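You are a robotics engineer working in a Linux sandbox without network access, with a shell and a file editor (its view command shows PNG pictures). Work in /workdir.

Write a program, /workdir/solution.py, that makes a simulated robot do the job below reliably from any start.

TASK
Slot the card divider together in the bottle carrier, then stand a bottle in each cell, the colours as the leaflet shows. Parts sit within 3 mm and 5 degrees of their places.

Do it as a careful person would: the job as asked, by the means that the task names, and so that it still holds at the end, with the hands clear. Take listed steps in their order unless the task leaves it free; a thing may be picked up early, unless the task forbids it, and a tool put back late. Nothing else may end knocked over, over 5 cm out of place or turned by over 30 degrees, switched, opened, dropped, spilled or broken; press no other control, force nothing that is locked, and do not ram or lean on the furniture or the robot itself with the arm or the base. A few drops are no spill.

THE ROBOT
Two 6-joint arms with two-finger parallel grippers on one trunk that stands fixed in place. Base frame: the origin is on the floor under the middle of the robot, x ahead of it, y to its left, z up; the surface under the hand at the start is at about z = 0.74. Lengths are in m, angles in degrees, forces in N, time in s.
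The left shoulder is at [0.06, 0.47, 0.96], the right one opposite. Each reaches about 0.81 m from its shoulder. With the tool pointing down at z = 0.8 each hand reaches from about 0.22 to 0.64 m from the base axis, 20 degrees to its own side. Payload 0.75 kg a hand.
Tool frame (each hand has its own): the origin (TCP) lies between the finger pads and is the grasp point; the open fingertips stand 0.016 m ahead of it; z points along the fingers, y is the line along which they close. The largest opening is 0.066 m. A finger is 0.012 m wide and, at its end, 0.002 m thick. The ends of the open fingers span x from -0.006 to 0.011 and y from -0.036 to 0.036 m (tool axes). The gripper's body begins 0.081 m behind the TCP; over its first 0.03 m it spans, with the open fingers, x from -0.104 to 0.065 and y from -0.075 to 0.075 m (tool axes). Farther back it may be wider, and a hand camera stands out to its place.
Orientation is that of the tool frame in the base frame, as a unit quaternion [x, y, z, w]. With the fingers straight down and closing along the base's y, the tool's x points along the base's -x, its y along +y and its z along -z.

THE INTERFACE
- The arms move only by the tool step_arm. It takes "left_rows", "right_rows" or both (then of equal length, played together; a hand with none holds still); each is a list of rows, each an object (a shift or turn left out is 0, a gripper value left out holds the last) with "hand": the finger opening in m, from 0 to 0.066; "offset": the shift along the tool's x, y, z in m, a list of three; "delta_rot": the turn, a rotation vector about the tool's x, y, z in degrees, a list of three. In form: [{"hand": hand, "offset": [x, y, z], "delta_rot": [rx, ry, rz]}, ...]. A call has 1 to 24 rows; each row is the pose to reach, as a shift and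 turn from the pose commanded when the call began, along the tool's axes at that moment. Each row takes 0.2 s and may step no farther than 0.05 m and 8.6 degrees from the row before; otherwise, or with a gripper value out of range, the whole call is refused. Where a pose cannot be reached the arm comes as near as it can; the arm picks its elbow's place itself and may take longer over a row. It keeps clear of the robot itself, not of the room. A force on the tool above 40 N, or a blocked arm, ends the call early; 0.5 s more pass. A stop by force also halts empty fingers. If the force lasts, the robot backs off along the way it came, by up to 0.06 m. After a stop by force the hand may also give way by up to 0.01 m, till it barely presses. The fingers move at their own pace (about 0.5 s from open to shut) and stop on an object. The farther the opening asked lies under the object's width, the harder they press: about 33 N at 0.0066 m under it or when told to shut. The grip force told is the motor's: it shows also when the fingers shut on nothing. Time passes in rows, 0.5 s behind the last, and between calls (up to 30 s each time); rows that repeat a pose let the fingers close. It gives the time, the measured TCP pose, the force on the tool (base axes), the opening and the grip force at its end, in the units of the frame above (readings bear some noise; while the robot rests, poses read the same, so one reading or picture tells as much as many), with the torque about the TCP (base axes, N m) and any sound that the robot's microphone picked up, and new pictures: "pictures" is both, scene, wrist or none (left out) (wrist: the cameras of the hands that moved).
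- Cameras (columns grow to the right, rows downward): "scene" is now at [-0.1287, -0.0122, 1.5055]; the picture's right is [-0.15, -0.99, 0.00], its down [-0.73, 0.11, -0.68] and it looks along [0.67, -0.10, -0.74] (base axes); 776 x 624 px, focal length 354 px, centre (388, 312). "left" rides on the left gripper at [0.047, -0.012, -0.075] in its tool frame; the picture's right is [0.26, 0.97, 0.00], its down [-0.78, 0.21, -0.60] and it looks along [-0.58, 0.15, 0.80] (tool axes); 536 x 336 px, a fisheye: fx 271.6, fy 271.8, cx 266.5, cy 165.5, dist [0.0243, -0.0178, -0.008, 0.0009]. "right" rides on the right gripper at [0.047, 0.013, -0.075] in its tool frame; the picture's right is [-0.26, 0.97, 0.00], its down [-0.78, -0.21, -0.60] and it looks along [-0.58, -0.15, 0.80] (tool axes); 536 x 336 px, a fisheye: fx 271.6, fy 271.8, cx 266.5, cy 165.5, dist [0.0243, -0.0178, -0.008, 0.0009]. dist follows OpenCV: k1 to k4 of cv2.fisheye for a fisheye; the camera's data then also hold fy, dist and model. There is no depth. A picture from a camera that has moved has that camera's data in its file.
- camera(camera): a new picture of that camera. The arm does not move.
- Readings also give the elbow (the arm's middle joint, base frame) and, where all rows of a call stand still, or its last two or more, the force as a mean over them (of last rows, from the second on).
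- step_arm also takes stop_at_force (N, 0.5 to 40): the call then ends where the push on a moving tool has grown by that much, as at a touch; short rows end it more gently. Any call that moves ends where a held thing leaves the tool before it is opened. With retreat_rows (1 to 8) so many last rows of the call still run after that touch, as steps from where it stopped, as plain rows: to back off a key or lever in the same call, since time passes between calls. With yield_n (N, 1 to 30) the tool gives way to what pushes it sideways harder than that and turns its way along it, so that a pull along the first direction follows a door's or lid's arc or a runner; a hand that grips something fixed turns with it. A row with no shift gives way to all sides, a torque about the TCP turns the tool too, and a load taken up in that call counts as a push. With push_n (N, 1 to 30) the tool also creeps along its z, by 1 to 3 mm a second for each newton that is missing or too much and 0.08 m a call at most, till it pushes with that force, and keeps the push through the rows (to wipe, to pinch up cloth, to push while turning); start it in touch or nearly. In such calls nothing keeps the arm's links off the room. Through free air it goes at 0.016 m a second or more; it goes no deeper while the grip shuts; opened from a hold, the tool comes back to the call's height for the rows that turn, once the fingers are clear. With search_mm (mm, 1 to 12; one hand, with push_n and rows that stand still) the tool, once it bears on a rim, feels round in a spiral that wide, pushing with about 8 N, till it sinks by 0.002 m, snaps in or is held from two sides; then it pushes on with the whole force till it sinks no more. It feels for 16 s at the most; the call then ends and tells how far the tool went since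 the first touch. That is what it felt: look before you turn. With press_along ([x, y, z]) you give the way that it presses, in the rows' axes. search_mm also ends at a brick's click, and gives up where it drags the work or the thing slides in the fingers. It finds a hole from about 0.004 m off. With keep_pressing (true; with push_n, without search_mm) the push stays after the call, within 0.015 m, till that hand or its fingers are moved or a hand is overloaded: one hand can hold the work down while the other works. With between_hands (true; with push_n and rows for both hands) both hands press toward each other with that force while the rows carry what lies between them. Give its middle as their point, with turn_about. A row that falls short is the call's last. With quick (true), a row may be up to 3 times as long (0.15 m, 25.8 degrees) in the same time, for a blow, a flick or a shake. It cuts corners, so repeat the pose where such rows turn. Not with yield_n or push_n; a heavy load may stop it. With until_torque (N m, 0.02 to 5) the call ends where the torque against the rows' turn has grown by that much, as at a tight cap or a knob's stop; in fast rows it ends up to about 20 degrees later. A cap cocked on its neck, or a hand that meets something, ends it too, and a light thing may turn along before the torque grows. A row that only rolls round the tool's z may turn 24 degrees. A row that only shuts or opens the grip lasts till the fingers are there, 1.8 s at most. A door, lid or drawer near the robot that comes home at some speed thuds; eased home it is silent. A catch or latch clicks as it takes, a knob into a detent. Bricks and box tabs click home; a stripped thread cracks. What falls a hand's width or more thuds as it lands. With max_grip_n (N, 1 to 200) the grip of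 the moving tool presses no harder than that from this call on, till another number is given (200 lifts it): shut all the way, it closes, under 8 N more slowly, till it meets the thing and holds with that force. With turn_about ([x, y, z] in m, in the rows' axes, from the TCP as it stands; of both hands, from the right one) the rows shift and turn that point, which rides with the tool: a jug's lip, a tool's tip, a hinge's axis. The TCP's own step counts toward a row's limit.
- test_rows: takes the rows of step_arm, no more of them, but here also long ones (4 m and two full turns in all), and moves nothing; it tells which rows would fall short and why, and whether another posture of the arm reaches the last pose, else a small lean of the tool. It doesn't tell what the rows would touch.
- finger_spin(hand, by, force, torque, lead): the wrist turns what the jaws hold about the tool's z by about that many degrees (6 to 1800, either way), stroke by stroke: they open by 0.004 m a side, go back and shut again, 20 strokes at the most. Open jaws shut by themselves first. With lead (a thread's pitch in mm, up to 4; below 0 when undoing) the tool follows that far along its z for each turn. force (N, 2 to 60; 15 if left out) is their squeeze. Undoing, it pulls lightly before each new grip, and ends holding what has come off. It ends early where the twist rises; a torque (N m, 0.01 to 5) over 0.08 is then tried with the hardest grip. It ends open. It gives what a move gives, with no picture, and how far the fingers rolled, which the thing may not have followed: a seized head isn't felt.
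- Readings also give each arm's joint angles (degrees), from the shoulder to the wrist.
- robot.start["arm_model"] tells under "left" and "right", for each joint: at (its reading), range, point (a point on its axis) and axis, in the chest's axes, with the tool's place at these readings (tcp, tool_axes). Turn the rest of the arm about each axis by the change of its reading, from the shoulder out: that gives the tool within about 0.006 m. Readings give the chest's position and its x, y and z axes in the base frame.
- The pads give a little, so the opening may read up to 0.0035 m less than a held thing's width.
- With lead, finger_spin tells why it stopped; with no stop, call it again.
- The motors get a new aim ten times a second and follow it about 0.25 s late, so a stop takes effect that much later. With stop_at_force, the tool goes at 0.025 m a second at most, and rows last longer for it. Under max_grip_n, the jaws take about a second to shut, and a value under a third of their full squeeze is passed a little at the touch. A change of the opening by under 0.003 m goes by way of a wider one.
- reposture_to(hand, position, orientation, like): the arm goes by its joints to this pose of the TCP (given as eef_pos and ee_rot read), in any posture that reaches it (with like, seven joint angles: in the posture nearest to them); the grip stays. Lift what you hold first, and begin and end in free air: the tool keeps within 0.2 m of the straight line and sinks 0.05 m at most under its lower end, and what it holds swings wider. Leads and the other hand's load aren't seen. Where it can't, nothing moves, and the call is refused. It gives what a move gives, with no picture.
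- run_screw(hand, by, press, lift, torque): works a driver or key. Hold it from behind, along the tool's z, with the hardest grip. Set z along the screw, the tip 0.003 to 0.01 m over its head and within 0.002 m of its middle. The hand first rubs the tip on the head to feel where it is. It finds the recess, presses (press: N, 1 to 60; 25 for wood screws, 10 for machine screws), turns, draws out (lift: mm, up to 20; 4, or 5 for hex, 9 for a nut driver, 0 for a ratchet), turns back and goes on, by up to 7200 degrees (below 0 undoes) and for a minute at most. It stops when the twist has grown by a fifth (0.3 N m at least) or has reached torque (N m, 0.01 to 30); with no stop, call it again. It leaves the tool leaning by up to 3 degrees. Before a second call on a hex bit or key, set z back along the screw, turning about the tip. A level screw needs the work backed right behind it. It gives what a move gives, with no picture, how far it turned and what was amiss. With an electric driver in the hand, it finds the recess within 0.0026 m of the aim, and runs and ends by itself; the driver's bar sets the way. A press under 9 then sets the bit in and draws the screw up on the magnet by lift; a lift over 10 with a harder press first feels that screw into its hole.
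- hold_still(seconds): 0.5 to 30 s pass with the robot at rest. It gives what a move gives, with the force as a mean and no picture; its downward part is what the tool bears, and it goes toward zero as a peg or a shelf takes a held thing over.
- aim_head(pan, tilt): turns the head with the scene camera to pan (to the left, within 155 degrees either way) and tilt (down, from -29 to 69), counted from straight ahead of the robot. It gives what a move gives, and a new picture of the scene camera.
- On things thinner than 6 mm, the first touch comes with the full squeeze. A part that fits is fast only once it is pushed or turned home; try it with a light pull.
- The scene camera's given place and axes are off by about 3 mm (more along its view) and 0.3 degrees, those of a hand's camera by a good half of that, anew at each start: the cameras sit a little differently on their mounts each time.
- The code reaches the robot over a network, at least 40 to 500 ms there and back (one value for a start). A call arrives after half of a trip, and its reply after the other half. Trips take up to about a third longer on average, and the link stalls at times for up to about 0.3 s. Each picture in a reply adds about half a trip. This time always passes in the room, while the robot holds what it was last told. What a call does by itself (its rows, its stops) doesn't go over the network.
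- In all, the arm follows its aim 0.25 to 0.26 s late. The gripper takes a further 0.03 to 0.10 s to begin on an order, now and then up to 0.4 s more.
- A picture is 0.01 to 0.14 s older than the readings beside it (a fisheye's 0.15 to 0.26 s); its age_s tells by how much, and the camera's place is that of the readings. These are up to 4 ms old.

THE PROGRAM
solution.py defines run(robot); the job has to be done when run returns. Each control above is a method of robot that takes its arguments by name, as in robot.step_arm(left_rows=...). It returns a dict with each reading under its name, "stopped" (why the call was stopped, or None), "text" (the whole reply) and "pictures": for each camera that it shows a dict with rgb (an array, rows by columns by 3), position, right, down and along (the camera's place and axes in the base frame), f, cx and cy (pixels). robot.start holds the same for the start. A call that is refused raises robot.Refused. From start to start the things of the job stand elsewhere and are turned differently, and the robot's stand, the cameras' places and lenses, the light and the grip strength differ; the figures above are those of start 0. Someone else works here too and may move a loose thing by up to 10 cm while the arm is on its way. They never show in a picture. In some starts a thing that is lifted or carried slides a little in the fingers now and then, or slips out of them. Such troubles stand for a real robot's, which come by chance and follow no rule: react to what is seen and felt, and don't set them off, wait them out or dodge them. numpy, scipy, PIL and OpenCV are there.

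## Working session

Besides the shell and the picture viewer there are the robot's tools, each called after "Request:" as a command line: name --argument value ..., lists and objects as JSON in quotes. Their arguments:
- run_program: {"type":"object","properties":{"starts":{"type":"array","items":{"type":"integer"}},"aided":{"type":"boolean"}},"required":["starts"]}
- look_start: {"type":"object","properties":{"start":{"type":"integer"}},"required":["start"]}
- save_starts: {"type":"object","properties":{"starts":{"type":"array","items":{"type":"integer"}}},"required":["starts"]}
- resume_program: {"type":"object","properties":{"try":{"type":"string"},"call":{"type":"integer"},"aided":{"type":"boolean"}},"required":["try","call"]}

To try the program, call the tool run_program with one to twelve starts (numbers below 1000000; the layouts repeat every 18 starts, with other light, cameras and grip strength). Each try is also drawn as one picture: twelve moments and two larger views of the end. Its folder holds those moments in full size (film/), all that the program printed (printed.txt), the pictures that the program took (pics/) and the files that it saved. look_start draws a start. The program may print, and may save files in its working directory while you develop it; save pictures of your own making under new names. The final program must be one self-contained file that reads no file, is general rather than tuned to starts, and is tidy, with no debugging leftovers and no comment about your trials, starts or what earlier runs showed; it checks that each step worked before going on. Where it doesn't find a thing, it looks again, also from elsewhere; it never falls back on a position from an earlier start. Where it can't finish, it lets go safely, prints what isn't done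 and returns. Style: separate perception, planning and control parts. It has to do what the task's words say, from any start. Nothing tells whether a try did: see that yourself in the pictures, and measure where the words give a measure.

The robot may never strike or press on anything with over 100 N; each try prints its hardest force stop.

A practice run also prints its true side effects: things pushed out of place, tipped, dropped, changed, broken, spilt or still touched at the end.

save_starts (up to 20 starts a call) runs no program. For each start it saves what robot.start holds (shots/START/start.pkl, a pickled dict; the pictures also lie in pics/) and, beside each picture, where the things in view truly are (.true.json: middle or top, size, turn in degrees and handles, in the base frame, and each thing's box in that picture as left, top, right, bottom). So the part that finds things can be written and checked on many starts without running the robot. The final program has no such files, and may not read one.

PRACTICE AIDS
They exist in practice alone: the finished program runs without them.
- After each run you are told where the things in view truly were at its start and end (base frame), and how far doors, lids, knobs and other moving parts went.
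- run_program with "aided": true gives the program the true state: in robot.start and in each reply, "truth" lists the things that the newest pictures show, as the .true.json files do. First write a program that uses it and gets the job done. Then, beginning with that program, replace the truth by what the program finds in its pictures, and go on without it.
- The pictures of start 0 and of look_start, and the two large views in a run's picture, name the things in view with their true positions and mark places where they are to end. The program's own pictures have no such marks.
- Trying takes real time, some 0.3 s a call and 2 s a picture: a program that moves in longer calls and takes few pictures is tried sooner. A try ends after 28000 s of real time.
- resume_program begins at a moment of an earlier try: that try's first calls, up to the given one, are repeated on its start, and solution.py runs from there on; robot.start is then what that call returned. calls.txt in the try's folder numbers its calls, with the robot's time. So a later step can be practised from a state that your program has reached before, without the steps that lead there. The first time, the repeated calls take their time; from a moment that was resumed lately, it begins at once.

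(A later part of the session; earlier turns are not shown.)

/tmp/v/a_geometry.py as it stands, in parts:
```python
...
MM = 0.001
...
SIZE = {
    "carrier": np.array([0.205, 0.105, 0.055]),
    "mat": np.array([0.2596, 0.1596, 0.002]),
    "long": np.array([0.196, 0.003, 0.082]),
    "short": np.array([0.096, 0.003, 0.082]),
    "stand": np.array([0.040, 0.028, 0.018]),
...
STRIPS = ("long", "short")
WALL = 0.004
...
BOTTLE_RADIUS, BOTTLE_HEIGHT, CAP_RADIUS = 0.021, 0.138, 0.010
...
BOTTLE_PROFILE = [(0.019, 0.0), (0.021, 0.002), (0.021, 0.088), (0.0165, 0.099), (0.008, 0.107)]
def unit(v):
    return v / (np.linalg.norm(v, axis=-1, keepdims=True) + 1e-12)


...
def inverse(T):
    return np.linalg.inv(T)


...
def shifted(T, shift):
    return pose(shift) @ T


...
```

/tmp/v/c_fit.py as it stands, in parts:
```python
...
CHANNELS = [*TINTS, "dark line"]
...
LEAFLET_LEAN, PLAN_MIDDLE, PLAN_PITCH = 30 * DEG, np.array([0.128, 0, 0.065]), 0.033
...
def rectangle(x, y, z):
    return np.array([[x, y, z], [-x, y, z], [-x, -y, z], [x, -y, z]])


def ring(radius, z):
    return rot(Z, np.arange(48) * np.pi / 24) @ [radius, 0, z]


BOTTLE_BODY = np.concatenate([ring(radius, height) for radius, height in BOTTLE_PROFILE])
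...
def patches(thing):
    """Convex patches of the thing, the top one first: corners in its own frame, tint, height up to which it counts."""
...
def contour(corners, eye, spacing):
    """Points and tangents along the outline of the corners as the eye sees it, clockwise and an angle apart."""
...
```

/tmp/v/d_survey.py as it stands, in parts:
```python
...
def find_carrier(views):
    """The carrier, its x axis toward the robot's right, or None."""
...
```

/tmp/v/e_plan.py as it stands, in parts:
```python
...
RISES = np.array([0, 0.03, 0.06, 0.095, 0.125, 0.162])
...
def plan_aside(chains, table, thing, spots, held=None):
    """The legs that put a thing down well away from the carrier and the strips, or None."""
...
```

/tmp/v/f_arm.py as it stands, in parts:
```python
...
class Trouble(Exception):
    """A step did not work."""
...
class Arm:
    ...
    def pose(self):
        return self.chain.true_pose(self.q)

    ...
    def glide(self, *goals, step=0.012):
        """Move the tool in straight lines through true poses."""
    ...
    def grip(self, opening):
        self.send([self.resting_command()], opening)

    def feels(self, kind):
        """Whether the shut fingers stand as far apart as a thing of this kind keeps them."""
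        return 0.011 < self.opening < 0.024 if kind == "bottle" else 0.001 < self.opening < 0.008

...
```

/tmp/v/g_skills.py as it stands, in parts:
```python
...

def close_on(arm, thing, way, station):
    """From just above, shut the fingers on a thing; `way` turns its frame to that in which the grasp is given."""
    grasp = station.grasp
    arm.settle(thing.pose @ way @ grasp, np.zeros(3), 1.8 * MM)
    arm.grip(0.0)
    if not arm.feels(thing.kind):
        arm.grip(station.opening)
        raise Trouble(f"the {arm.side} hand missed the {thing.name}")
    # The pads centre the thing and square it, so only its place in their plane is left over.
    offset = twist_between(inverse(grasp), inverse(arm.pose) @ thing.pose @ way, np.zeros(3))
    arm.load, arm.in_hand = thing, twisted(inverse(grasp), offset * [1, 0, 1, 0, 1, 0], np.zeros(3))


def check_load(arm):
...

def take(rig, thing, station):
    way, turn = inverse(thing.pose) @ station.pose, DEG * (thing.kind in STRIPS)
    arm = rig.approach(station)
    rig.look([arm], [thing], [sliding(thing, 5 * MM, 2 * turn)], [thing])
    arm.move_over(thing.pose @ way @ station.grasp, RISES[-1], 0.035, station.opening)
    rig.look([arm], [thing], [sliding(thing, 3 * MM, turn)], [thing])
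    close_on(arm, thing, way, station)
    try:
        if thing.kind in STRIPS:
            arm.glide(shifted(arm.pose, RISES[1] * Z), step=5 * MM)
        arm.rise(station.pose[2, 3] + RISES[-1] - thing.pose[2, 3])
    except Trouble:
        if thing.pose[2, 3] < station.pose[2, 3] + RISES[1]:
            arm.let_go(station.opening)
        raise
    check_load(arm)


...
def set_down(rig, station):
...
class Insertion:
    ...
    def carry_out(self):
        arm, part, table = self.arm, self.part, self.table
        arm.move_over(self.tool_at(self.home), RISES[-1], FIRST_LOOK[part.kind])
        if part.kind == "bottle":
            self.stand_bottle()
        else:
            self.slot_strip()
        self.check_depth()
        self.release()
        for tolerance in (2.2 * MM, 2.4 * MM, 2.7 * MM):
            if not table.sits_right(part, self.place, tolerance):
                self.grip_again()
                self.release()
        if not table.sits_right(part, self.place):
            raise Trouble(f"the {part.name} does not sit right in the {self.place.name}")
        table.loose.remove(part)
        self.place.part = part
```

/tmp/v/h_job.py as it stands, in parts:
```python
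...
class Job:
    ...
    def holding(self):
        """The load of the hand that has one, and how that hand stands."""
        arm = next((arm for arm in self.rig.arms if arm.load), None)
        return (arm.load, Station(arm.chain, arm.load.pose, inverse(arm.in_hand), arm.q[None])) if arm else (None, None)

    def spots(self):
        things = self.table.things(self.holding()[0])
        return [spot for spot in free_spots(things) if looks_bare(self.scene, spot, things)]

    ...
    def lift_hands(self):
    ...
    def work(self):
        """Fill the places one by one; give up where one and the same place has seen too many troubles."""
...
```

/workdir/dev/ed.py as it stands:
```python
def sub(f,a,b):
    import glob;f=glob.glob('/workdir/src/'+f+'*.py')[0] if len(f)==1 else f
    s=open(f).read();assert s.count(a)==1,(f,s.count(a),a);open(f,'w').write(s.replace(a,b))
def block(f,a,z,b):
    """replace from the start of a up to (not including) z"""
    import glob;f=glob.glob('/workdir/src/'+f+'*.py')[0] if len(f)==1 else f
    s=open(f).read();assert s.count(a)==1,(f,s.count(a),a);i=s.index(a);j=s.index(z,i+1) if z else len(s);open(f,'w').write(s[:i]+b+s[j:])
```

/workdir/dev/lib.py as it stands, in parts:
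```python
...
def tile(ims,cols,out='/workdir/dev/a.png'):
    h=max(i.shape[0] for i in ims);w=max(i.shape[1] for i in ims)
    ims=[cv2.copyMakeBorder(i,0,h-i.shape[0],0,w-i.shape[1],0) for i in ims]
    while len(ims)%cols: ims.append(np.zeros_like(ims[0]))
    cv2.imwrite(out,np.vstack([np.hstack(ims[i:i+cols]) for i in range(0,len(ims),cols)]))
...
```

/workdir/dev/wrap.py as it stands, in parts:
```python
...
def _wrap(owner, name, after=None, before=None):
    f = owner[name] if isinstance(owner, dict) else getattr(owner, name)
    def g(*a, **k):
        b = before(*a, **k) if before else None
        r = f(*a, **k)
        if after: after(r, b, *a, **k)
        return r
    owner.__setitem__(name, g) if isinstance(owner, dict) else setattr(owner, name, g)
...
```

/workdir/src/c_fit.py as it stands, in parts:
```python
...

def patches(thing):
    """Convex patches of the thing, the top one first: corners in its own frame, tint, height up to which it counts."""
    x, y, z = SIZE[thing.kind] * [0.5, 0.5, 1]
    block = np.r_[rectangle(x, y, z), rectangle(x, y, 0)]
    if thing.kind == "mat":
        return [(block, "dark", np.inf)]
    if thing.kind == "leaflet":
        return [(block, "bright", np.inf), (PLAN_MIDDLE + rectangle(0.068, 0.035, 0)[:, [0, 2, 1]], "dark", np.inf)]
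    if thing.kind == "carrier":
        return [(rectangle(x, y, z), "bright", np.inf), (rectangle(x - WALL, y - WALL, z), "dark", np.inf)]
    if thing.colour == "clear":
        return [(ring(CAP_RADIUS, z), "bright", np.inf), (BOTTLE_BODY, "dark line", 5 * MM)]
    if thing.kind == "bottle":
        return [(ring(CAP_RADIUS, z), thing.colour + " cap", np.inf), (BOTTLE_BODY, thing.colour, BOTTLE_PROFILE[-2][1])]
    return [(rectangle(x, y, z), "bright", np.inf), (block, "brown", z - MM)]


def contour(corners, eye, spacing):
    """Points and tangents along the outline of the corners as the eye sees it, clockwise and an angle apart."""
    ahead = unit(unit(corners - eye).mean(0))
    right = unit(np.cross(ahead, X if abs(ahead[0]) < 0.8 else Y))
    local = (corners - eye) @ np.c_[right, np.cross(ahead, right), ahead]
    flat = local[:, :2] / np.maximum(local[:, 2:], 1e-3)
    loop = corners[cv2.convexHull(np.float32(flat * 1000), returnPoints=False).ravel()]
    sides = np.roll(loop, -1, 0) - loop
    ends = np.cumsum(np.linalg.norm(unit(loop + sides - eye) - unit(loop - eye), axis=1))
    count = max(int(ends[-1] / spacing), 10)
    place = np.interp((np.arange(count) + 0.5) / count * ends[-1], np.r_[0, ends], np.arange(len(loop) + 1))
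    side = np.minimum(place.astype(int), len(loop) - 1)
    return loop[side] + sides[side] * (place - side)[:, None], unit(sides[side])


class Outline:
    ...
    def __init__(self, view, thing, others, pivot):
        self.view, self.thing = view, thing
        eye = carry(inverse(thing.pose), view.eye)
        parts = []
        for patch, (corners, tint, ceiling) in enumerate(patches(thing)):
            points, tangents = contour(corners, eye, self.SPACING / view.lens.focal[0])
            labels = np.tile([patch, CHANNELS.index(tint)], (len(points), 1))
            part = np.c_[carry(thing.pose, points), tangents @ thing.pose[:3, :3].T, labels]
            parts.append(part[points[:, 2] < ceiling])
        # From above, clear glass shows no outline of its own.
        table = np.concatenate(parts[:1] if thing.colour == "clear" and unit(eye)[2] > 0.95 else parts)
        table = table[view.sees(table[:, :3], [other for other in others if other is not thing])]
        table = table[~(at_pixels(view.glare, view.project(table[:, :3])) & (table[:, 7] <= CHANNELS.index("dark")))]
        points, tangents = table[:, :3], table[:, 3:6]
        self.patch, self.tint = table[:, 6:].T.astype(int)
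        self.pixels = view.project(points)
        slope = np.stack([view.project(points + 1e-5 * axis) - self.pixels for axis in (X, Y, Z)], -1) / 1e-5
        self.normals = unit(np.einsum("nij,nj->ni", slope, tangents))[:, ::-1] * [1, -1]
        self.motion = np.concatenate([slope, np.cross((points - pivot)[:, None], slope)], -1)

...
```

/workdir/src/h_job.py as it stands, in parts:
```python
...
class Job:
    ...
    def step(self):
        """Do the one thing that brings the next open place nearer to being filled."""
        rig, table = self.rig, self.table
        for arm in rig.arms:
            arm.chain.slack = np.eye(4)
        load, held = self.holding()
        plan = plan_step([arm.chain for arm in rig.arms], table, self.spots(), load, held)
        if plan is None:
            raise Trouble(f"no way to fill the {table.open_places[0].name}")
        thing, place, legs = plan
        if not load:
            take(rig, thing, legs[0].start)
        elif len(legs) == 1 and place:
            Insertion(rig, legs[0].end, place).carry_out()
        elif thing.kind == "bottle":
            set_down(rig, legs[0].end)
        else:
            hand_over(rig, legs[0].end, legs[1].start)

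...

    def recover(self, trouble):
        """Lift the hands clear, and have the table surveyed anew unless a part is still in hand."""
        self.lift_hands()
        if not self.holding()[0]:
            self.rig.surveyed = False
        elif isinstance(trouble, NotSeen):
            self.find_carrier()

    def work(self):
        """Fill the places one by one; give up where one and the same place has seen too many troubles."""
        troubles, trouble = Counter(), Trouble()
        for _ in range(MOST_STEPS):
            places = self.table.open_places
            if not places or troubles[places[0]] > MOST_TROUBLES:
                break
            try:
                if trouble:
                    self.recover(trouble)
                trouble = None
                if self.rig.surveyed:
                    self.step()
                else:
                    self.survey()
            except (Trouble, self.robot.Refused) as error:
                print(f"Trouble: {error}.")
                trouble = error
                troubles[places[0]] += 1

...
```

```bash
cd /workdir/dev; export OMP_NUM_THREADS=1; python3 - <<'E'
from ed import *
block('c','def patches(','def contour(','''def patches(thing):
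    """Convex patches of the thing, the top one first: corners in its own frame, tint, and the heights between which
    their outline counts."""
    x, y, z = SIZE[thing.kind] * [0.5, 0.5, 1]
    block, anywhere = np.r_[rectangle(x, y, z), rectangle(x, y, 0)], (-np.inf, np.inf)
    if thing.kind == "mat":
        return [(block, "dark", anywhere)]
    if thing.kind == "leaflet":
        plan = PLAN_MIDDLE + rectangle(0.068, 0.035, 0)[:, [0, 2, 1]]
        return [(block, "bright", anywhere), (plan, "dark", anywhere)]
    if thing.kind == "carrier":
        return [(rectangle(x, y, z), "bright", anywhere), (rectangle(x - WALL, y - WALL, z), "dark", anywhere)]
    if thing.kind in STRIPS:
        return [(rectangle(x, y, z), "bright", anywhere), (block, "brown", (-np.inf, z - MM))]
    foot = (BOTTLE_BODY, "dark line", (-np.inf, 5 * MM))
    if thing.colour == "clear":
        return [(ring(CAP_RADIUS, z), "bright", anywhere), foot]
    return [(ring(CAP_RADIUS, z), thing.colour + " cap", anywhere),
            (BOTTLE_BODY, thing.colour, (6 * MM, BOTTLE_PROFILE[-2][1])), foot]


''')
sub('c','for patch, (corners, tint, ceiling) in','for patch, (corners, tint, (low, high)) in')
sub('c','np.tile([patch, CHANNELS','np.tile([min(patch, 1), CHANNELS')
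sub('c','part[points[:, 2] < ceiling]','part[(points[:, 2] > low) & (points[:, 2] < high)]')
sub('c','''        # From above, clear glass shows no outline of its own.
        table = np.concatenate(parts[:1] if thing.colour == "clear" and unit(eye)[2] > 0.95 else parts)''','''        # From above, a bottle hides its own foot.
        table = np.concatenate(parts[:-1] if thing.kind == "bottle" and unit(eye)[2] > 0.95 else parts)''')
E
for r in 23 24 15 17; do echo == $r; grep -B3 -A4 "grip l 0.0 " ../runs/011_start$r/trace.txt | head -$([ $r = 23 ] && echo 17 || echo 8) | cut -c1-190; done
```

```text
== 23
[84 202s]     mv l 9 [691.7 404.  865. ] e [-0.4 -0.6 -3.6 -0.1  0.3  0.1] F [1.7, -0.1, 1.3] q [  1.  63.  28. -23.  79. -84.]
[86 203s]   look True long strip [0.96] err[-2.1 -0.  -0.5] lean 0.0/0 moved [ 0.2 -0.2  0.  -0.   0.1  0. ] [-0.6  0.3  0.   0.   0.  -0.1]
[87 206s]     mv l 5 [691.2 404.2 830. ] e [ 0.2  0.   0.6 -0.1 -0.   0.1] F [-0.6, -0.1, 1.4] q [  1.  63.  33. -23.  74. -82.]
[88 208s]     grip l 0.0 0.0029 e [-3.2 -0.1 -1.6 -0.   0.9 -0.3] F [-6.4, -0.3, 0.4]
[89 210s]     mv l 6 [688.2 404.2 859. ] e [ -5.9  -3.6 -21.    0.9   2.1  -0.3] F [1.3, -2.2, -11.4] q [  1.  63.  31. -22.  79. -84.]
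[90 212s] STOP/SOUND stopped in row 6 (left hand): the force on the tool passed its limit at 40 N (the readings are from after the stop); the commanded pose is now the measured one []
[91 213s]     grip l 0.022 0.0219 e [-2.3  0.3 -3.8 -0.   0.6 -0.1] F [2.7, 0.3, 1.2]
[91 213s] !! Trouble: the left arm stopped: stopped in row 6 (left hand): the force on the tool passed its limit at 40 N (the readings are from after the stop); the commanded pose is now the
--
[151 375s]     mv l 9 [696.1 404.2 864.9] e [ 0.1  0.   2.8  0.1 -0.2 -0.2] F [-3.0, -0.8, 1.1] q [  1.  62.  27. -23.  78. -83.]
[153 376s]   look True long strip [0.69] err[ 0.3  0.4 -0.5] lean 0.0/3 moved [ 0.1  0.  -0.1 -0.  -0.  -0. ] [-0.7 -0.4  0.   0.   0.   0.1]
[154 379s]     mv l 6 [695.3 403.8 829.9] e [-0.4 -0.7  1.2 -0.2 -0.1 -0.1] F [0.1, 0.0, 1.4] q [  1.  62.  34. -24.  72. -81.]
[155 381s]     grip l 0.0 0.0033 e [-2.9  0.1 -0.1  0.   0.8 -0.3] F [-9.6, 0.4, -1.1]
[156 383s]     mv l 7 [692.  403.2 861.1] e [ -4.7  -0.8 -11.2   0.5   1.5  -0.5] F [-2.5, -0.1, -5.9] q [  1.  62.  31. -23.  78. -83.]
[157 386s]     mv l 10 [654.1 402.2 995.3] e [ 0.5  1.3  0.3  0.2 -0.3 -0.2] F [3.9, -0.3, -0.8] q [  1.  50.  27. -22.  93. -88.]
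[157 386s] PLAN 0.3s ('long strip', array([671.8, 329.6, 904.6]), 'long grooves', [('left', 20, 0.4), ('right', 48, 11.2)])
[158 391s]     mv l 16 [ 420.   124.9 1063.9] e [ 1.1  0.6 -0.8  0.2 -0.1 -0.1] F [4.6, -2.9, 1.3] q [ -36.   19.   67.  -18.   83. -125.]
== 24
[87 184s]     mv l 9 [683.3 361.7 864.1] e [ 0.3  1.2  0.9 -0.  -0.2 -0.1] F [1.0, 0.0, 0.2] q [ -2.  61.  32. -27.  76. -80.]
[89 185s]   look True long strip [0.95] err[-1.3 -0.4 -0.5] lean 0.0/0 moved [ 0.1 -0.1  0.1 -0.  -0.   0. ] [-0.4  0.2  0.   0.   0.   0. ]
[90 188s]     mv l 6 [682.9 361.9 829.1] e [ 0.5  0.9  1.2 -0.  -0.4  0. ] F [0.9, 0.6, 1.6] q [ -3.  63.  36. -27.  71. -78.]
[91 189s]     grip l 0.0 0.0024 e [-1.8 -0.3 -0.7 -0.1  0.5 -0.2] F [0.9, 0.1, 0.9]
[92 191s]     mv l 6 [681.5 362.5 859.6] e [-1.3 -1.  -2.3  0.1  0.2 -0.2] F [-0.5, -0.4, -2.1] q [ -3.  61.  34. -27.  75. -80.]
[93 193s]     mv l 9 [655.8 362.3 992.1] e [ 0.6  0.8  1.2  0.4 -0.4 -0.1] F [-0.4, 0.1, -1.8] q [ -3.  52.  25. -25.  90. -88.]
[93 193s] PLAN 0.4s ('long strip', array([674.7, 285.7, 904.7]), 'long grooves', [('left', 28, 0.4), ('right', 48, 3.5)])
[94 198s]     mv l 15 [ 420.   128.1 1061.9] e [ 1.4  0.2 -1.   0.1 -0.2 -0. ] F [4.9, -1.5, 0.6] q [ -35.   17.   71.  -21.   76. -118.]
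== 15
[92 194s]   look True long strip [0.96] err[ 0.2 -1.4 -0.5] lean 0.0/0 moved [ 0.3 -0.2  0.1  0.   0.2  0. ] [-0.4  0.2  0.   0.   0.  -0.1]
[93 195s]     mv l 5 [691.3 359.1 829.1] e [-1.   0.1 -3.3  0.1  0.5  0.2] F [1.9, -0.9, 0.8] q [ -1.  65.  31. -32.  74. -82.]
[94 197s]     mv l 4 [691.7 359.1 830.1] e [-0.5  1.1 -3.3  0.2 -0.   0.1] F [2.9, -0.7, 0.8] q [ -1.  65.  32. -32.  74. -82.]
[95 198s]     grip l 0.0 0.0031 e [-1.7 -0.2  1.   0.1  0.6 -0.5] F [-11.9, -0.5, 0.0]
[96 200s]     mv l 7 [689.5 360.  857.8] e [-1.2  0.2 -2.6  0.4  0.   0. ] F [2.4, 0.8, -2.5] q [ -1.  63.  29. -31.  78. -84.]
[97 202s]     mv l 9 [657.2 361.2 991. ] e [-0.2  1.6 -0.2  0.4 -0.3 -0. ] F [3.3, -1.0, -0.7] q [ -1.  50.  28. -30.  90. -90.]
[97 202s] PLAN 0.3s ('long strip', array([671.4, 285.5, 902.9]), 'long grooves', [('left', 28, 0.4), ('right', 54, 4.2)])
[98 207s]     mv l 15 [ 420.   128.4 1060.2] e [ 1.4 -0.1 -2.7  0.2  0.  -0.2] F [3.7, -2.6, 1.2] q [ -34.   15.   74.  -26.   75. -121.]
== 17
[64 136s]     mv l 9 [639.6 301.8 847. ] e [ 0.9 -0.7  1.3 -0.1  0.  -0. ] F [0.6, -0.1, 1.6] q [ -4.  56.  46. -40.  74. -85.]
[66 137s]   look True long strip [0.92] err[ 0.3 -2.4 -0.5] lean 0.0/0 moved [-0.   0.2  0.9 -0.  -0.4 -0. ] [-1.8 -0.1  0.   0.   0.   0.1]
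[67 140s]     mv l 6 [637.8 301.6 812. ] e [-0.7 -0.3  0.7 -0.1 -0.1 -0.4] F [-0.4, 0.6, 1.2] q [ -4.  58.  49. -41.  71. -82.]
[68 141s]     grip l 0.0 0.0018 e [-0.1  0.1  0.1  0.   0.  -0. ] F [-0.1, 0.7, -0.7]
[69 144s]     mv l 7 [637.  301.4 842.8] e [-0.8  1.  -3.   0.3  0.1  0. ] F [0.5, -0.7, -2.4] q [ -4.  56.  48. -40.  73. -84.]
[70 146s]     mv l 9 [636.2 302.4 974.9] e [-1.1  2.  -2.2  0.4  0.2  0.1] F [-7.6, 0.9, -1.5] q [ -4.  52.  30. -38.  92. -97.]
[70 146s] PLAN 0.1s ('long strip', array([634.6, 280.6, 899.6]), 'long grooves', [('left', 35, 0.5)])
[71 150s]     mv l 14 [512.4  23.7 980.8] e [-0.9 -0.6 -2.7  0.3  0.1  0.2] F [-0.5, 0.1, -1.9] q [ -35.   44.   45.  -33.   68. -121.]
```

```bash
cd /workdir/dev; grep -c "anywhere" ../src/c_fit.py; grep -c draw_out ../src/g_skills.py; python3 - <<'E'
from ed import *
sub('g','''    """From just above, shut the fingers on a thing; `way` turns its frame to that in which the grasp is given."""''','''    """From just above, shut the fingers on a thing; `way` turns its frame to that in which the grasp is given.
    Gives the tool's pose before they shut."""''')
sub('g','''    arm.grip(0.0)
    if not arm.feels(thing.kind):''','''    unloaded = arm.pose
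    arm.grip(0.0)
    if not arm.feels(thing.kind):''')
sub('g','''offset * [1, 0, 1, 0, 1, 0], np.zeros(3))
''','''offset * [1, 0, 1, 0, 1, 0], np.zeros(3))
    return unloaded
''')
sub('g','''def take(rig, thing, station):''','''def draw_out(arm, unloaded):
    """Pull a strip out of its stand. It would bind there if it pushed the fingers aside, so they hold against that."""
    aim, counter = unloaded, unloaded @ inverse(arm.pose)
    for _ in range(3):
        aim = counter @ aim
        aim[2, 3] = unloaded[2, 3]
        arm.glide(aim, shifted(aim, RISES[1] * Z), step=5 * MM)
        if arm.pose[2, 3] > unloaded[2, 3] + SIZE["stand"][2] + 2 * MM:
            return
    raise Trouble(f"the {arm.load.name} binds in its stand")


def take(rig, thing, station):''')
sub('g','''    close_on(arm, thing, way, station)
    try:
        if thing.kind in STRIPS:
            arm.glide(shifted(arm.pose, RISES[1] * Z), step=5 * MM)''','''    unloaded = close_on(arm, thing, way, station)
    try:
        if thing.kind in STRIPS:
            draw_out(arm, unloaded)''')
sub('g','(2.2 * MM, 2.4 * MM, 2.7 * MM):','np.array([1.8, 1.8, 2.0, 2.2, 2.5]) * MM:')
block('h','    def recover(self','    def work(','''    def put_down(self):
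        """Stand the load of a hand on a free spot, if there is a way to."""
        load, held = self.holding()
        legs = plan_aside([held.chain], self.table, load, self.spots(), held)
        if legs:
            set_down(self.rig, legs[0].end)

    def recover(self, trouble):
        """Lift the hands clear. A bottle in hand is put down for a new grip; with empty hands all is surveyed anew."""
        self.lift_hands()
        load = self.holding()[0]
        if not load:
            self.rig.surveyed = False
            return
        if load.kind == "bottle":
            self.put_down()
        if isinstance(trouble, NotSeen):
            self.find_carrier()

''')
sub('h','''        load, held = self.holding()
        if load:
            legs = plan_aside([held.chain], self.table, load, self.spots(), held)
            if legs:
                set_down(self.rig, legs[0].end)
        for arm''','''        if self.holding()[0]:
            self.put_down()
        for arm''')
E
cat > x/long.py <<'E'
class _End(BaseException): pass
def _stop(*a): raise _End
_wrap(globals(), "hand_over", _stop)
_run2 = run
def run(robot, *a):
    try: _run2(robot, *a)
    except _End: pass
E
cd ..; dev/build.sh dev/x/few.py dev/x/long.py
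```

```text
7
0
2120 solution.py
```

Request:
run_program --starts '[23,5,41,6,33]' --aided true

```text
start 23: the program ran to its end; ended at 243 s after 102 calls; force stops 0; side effects: long strip is still touched; picture: runs/012_start23/film.png
truly, at the start (base frame, m): long divider strip middle [0.69, 0.33, 0.781], turned -90.0 degrees; short divider strip middle [0.55, 0.25, 0.781], turned 0.0 degrees; short divider strip middle [0.55, 0.32, 0.781], turned 0.0 degrees; short divider strip middle [0.55, 0.39, 0.781], turned 0.0 degrees; miniature bottle middle [0.42, -0.082, 0.809], turned 140.0 degrees; miniature bottle middle [0.716, -0.059, 0.809], turned -24.0 degrees; miniature bottle middle [0.618, -0.307, 0.809], turned 81.0 degrees; miniature bottle middle [0.47, -0.24, 0.809], turned -164.0 degrees; miniature bottle middle [0.526, -0.149, 0.809], turned -125.0 degrees; miniature bottle middle [0.392, -0.191, 0.809], turned 89.0 degrees; miniature bottle middle [0.48, -0.422, 0.809], turned 13.0 degrees; miniature bottle middle [0.794, -0.309, 0.809], turned -161.0 degrees; bottle carrier middle [0.565, 0.05, 0.769], turned -90.0 degrees
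truly, at the end (base frame, m): long divider strip middle [0.416, 0.05, 0.954], turned -90.0 degrees; short divider strip middle [0.55, 0.25, 0.781], turned 0.0 degrees; short divider strip middle [0.55, 0.32, 0.781], turned 0.0 degrees; short divider strip middle [0.55, 0.39, 0.781], turned 0.0 degrees; miniature bottle middle [0.42, -0.082, 0.809], turned 140.0 degrees; miniature bottle middle [0.716, -0.059, 0.809], turned -24.0 degrees; miniature bottle middle [0.618, -0.307, 0.809], turned 81.0 degrees; miniature bottle middle [0.47, -0.24, 0.809], turned -164.0 degrees; miniature bottle middle [0.296, 0.093, 0.809], turned -115.0 degrees; miniature bottle middle [0.392, -0.191, 0.809], turned 89.0 degrees; miniature bottle middle [0.48, -0.422, 0.809], turned 13.0 degrees; miniature bottle middle [0.794, -0.309, 0.809], turned -161.0 degrees; bottle carrier middle [0.565, 0.05, 0.769], turned -90.0 degrees

start 5: the program ran to its end; ended at 240 s after 106 calls; force stops 0; side effects: long strip is still touched; picture: runs/012_start5/film.png
truly, at the start (base frame, m): long divider strip middle [0.69, 0.33, 0.781], turned -90.0 degrees; short divider strip middle [0.55, 0.25, 0.781], turned 0.0 degrees; short divider strip middle [0.55, 0.32, 0.781], turned 0.0 degrees; short divider strip middle [0.55, 0.39, 0.781], turned 0.0 degrees; miniature bottle middle [0.42, -0.082, 0.809], turned 140.0 degrees; miniature bottle middle [0.716, -0.059, 0.809], turned -24.0 degrees; miniature bottle middle [0.618, -0.307, 0.809], turned 81.0 degrees; miniature bottle middle [0.471, -0.24, 0.809], turned -164.0 degrees; miniature bottle middle [0.526, -0.149, 0.809], turned -125.0 degrees; miniature bottle middle [0.392, -0.191, 0.809], turned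 89.0 degrees; miniature bottle middle [0.481, -0.422, 0.809], turned 13.0 degrees; miniature bottle middle [0.794, -0.309, 0.809], turned -161.0 degrees; bottle carrier middle [0.565, 0.05, 0.769], turned -90.0 degrees
truly, at the end (base frame, m): long divider strip middle [0.411, 0.052, 0.951], turned -90.0 degrees; short divider strip middle [0.55, 0.25, 0.781], turned 0.0 degrees; short divider strip middle [0.55, 0.32, 0.781], turned 0.0 degrees; short divider strip middle [0.55, 0.39, 0.781], turned 0.0 degrees; miniature bottle middle [0.42, -0.082, 0.809], turned 140.0 degrees; miniature bottle middle [0.716, -0.059, 0.809], turned -24.0 degrees; miniature bottle middle [0.618, -0.307, 0.809], turned 81.0 degrees; miniature bottle middle [0.471, -0.24, 0.809], turned -164.0 degrees; miniature bottle middle [0.292, 0.094, 0.809], turned -105.0 degrees; miniature bottle middle [0.392, -0.191, 0.809], turned 89.0 degrees; miniature bottle middle [0.481, -0.422, 0.809], turned 13.0 degrees; miniature bottle middle [0.794, -0.309, 0.809], turned -161.0 degrees; bottle carrier middle [0.565, 0.05, 0.769], turned -90.0 degrees

start 41: the program ran to its end; ended at 200 s after 102 calls; force stops 0; side effects: long strip is still touched; picture: runs/012_start41/film.png
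truly, at the start (base frame, m): long divider strip middle [0.69, 0.33, 0.781], turned -90.0 degrees; short divider strip middle [0.55, 0.25, 0.781], turned 0.0 degrees; short divider strip middle [0.55, 0.32, 0.781], turned 0.0 degrees; short divider strip middle [0.55, 0.39, 0.781], turned 0.0 degrees; miniature bottle middle [0.42, -0.082, 0.809], turned 140.0 degrees; miniature bottle middle [0.716, -0.059, 0.809], turned -24.0 degrees; miniature bottle middle [0.618, -0.307, 0.809], turned 81.0 degrees; miniature bottle middle [0.471, -0.24, 0.809], turned -164.0 degrees; miniature bottle middle [0.526, -0.149, 0.809], turned -125.0 degrees; miniature bottle middle [0.392, -0.191, 0.809], turned 89.0 degrees; miniature bottle middle [0.481, -0.422, 0.809], turned 13.0 degrees; miniature bottle middle [0.794, -0.309, 0.809], turned -161.0 degrees; bottle carrier middle [0.565, 0.05, 0.769], turned -90.0 degrees
truly, at the end (base frame, m): long divider strip middle [0.415, 0.051, 0.95], turned -90.0 degrees; short divider strip middle [0.55, 0.25, 0.781], turned 0.0 degrees; short divider strip middle [0.55, 0.32, 0.781], turned 0.0 degrees; short divider strip middle [0.55, 0.39, 0.781], turned 0.0 degrees; miniature bottle middle [0.42, -0.082, 0.809], turned 140.0 degrees; miniature bottle middle [0.716, -0.059, 0.809], turned -24.0 degrees; miniature bottle middle [0.618, -0.307, 0.809], turned 81.0 degrees; miniature bottle middle [0.471, -0.24, 0.809], turned -164.0 degrees; miniature bottle middle [0.266, 0.088, 0.809], turned -106.0 degrees; miniature bottle middle [0.392, -0.191, 0.809], turned 89.0 degrees; miniature bottle middle [0.481, -0.422, 0.809], turned 13.0 degrees; miniature bottle middle [0.794, -0.309, 0.809], turned -161.0 degrees; bottle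 carrier middle [0.565, 0.05, 0.769], turned -90.0 degrees

start 6: the program ran to its end; ended at 236 s after 106 calls; force stops 0; side effects: long strip is still touched; picture: runs/012_start6/film.png
truly, at the start (base frame, m): long divider strip middle [0.69, 0.28, 0.781], turned -90.0 degrees; short divider strip middle [0.55, 0.2, 0.781], turned 0.0 degrees; short divider strip middle [0.55, 0.27, 0.781], turned 0.0 degrees; short divider strip middle [0.55, 0.34, 0.781], turned 0.0 degrees; miniature bottle middle [0.556, -0.206, 0.809], turned -174.0 degrees; miniature bottle middle [0.616, -0.328, 0.809], turned -87.0 degrees; miniature bottle middle [0.671, -0.222, 0.809], turned -26.0 degrees; miniature bottle middle [0.436, -0.442, 0.809], turned 102.0 degrees; miniature bottle middle [0.511, -0.284, 0.809], turned 70.0 degrees; miniature bottle middle [0.615, -0.418, 0.809], turned 66.0 degrees; miniature bottle middle [0.4, -0.188, 0.809], turned 161.0 degrees; miniature bottle middle [0.485, 0.152, 0.809], turned -35.0 degrees; bottle carrier middle [0.565, 0.0, 0.769], turned -90.0 degrees
truly, at the end (base frame, m): long divider strip middle [0.411, 0.05, 0.949], turned -90.0 degrees; short divider strip middle [0.55, 0.2, 0.781], turned 0.0 degrees; short divider strip middle [0.55, 0.27, 0.781], turned 0.0 degrees; short divider strip middle [0.55, 0.34, 0.781], turned 0.0 degrees; miniature bottle middle [0.293, 0.088, 0.809], turned -113.0 degrees; miniature bottle middle [0.616, -0.328, 0.809], turned -87.0 degrees; miniature bottle middle [0.671, -0.222, 0.809], turned -26.0 degrees; miniature bottle middle [0.436, -0.442, 0.809], turned 102.0 degrees; miniature bottle middle [0.511, -0.284, 0.809], turned 70.0 degrees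; miniature bottle middle [0.615, -0.418, 0.809], turned 66.0 degrees; miniature bottle middle [0.4, -0.188, 0.809], turned 161.0 degrees; miniature bottle middle [0.485, 0.152, 0.809], turned -35.0 degrees; bottle carrier middle [0.565, 0.0, 0.769], turned -90.0 degrees; leaflet middle [0.835, 0.077, 0.873], turned -88.0 degrees

start 33: the program ran to its end; ended at 174 s after 83 calls; force stops 0; side effects: long strip is still touched; picture: runs/012_start33/film.png
truly, at the start (base frame, m): long divider strip middle [0.69, 0.28, 0.781], turned -90.0 degrees; short divider strip middle [0.55, 0.2, 0.781], turned 0.0 degrees; short divider strip middle [0.55, 0.27, 0.781], turned 0.0 degrees; short divider strip middle [0.55, 0.34, 0.781], turned 0.0 degrees; miniature bottle middle [0.624, -0.464, 0.809], turned 99.0 degrees; miniature bottle middle [0.635, -0.232, 0.809], turned -171.0 degrees; miniature bottle middle [0.354, -0.246, 0.809], turned -6.0 degrees; miniature bottle middle [0.363, -0.348, 0.809], turned 115.0 degrees; miniature bottle middle [0.699, -0.052, 0.809], turned -17.0 degrees; miniature bottle middle [0.534, -0.223, 0.809], turned 54.0 degrees; miniature bottle middle [0.362, -0.114, 0.809], turned 116.0 degrees; miniature bottle middle [0.735, 0.127, 0.809], turned 161.0 degrees; bottle carrier middle [0.565, 0.0, 0.769], turned -90.0 degrees
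truly, at the end (base frame, m): long divider strip middle [0.418, 0.052, 0.949], turned -90.0 degrees; short divider strip middle [0.55, 0.2, 0.781], turned 0.0 degrees; short divider strip middle [0.55, 0.27, 0.781], turned 0.0 degrees; short divider strip middle [0.55, 0.34, 0.781], turned 0.0 degrees; miniature bottle middle [0.624, -0.464, 0.809], turned 99.0 degrees; miniature bottle middle [0.635, -0.232, 0.809], turned -171.0 degrees; miniature bottle middle [0.354, -0.246, 0.809], turned -6.0 degrees; miniature bottle middle [0.363, -0.348, 0.809], turned 115.0 degrees; miniature bottle middle [0.699, -0.052, 0.809], turned -17.0 degrees; miniature bottle middle [0.534, -0.223, 0.809], turned 54.0 degrees; miniature bottle middle [0.362, -0.114, 0.809], turned 116.0 degrees; miniature bottle middle [0.735, 0.127, 0.809], turned 161.0 degrees; bottle carrier middle [0.565, 0.0, 0.769], turned -90.0 degrees
```

```bash
cd /workdir && ls && wc -l src/*.py && ls dev dev/x runs | head -120
```

```text
dev
pics
runs
shots
solution.py
src
start0
  238 src/a_geometry.py
   65 src/b_shapes.py
  408 src/c_fit.py
  295 src/d_survey.py
  404 src/e_plan.py
  142 src/f_arm.py
  317 src/g_skills.py
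  170 src/h_job.py
 2039 total
dev:
a.png
b.png
bench.py
bench_hook.py
build.sh
c.png
c1.py
c2.py
c3.py
c4.py
c5.py
c6.py
cal0.pkl
cand.pkl
ctl.pkl
ctl.py
dry.py
dry0.txt
dry1.txt
dry10.txt
dry11.txt
dry12.txt
dry13.txt
dry14.txt
dry15.txt
dry16.txt
dry17.txt
dry2.txt
dry3.txt
dry4.txt
dry5.txt
dry6.txt
dry7.txt
dry8.txt
dry9.txt
dryA.out
dryB.out
e1.py
ed.py
f1.py
f2.py
f3.py
f4.py
f5.py
g1.py
k0.py
lib.py
ls7.py
lt.py
m0.png
m1.png
m2.png
mont.py
p1.py
p2.py
p3.py
p4.py
p5.py
p6.py
p7.py
poses3.pkl
replay.py
res.pkl
s1.py
s2.py
s3.py
s4.py
s5.py
s6.py
s7.py
score.py
sf.py
sl.py
t1.py
t10.py
t2.py
t3.py
t4.py
t5.py
t6.py
t7.py
t8.py
t9.py
tile.py
v0.py
v1.py
v2.py
v3.py
wrap.py
x

dev/x:
base.py
e1.py
e2.py
e3.py
few.py
long.py

runs:
002_start3
003_start0
004_start0
004_start1
005_start1
006_start1
007_start0
008_start0
009_start0
009_start13
009_start2
009_start6
010_start0
010_start10
010_start11
010_start12
010_start4
010_start5
010_start6
```

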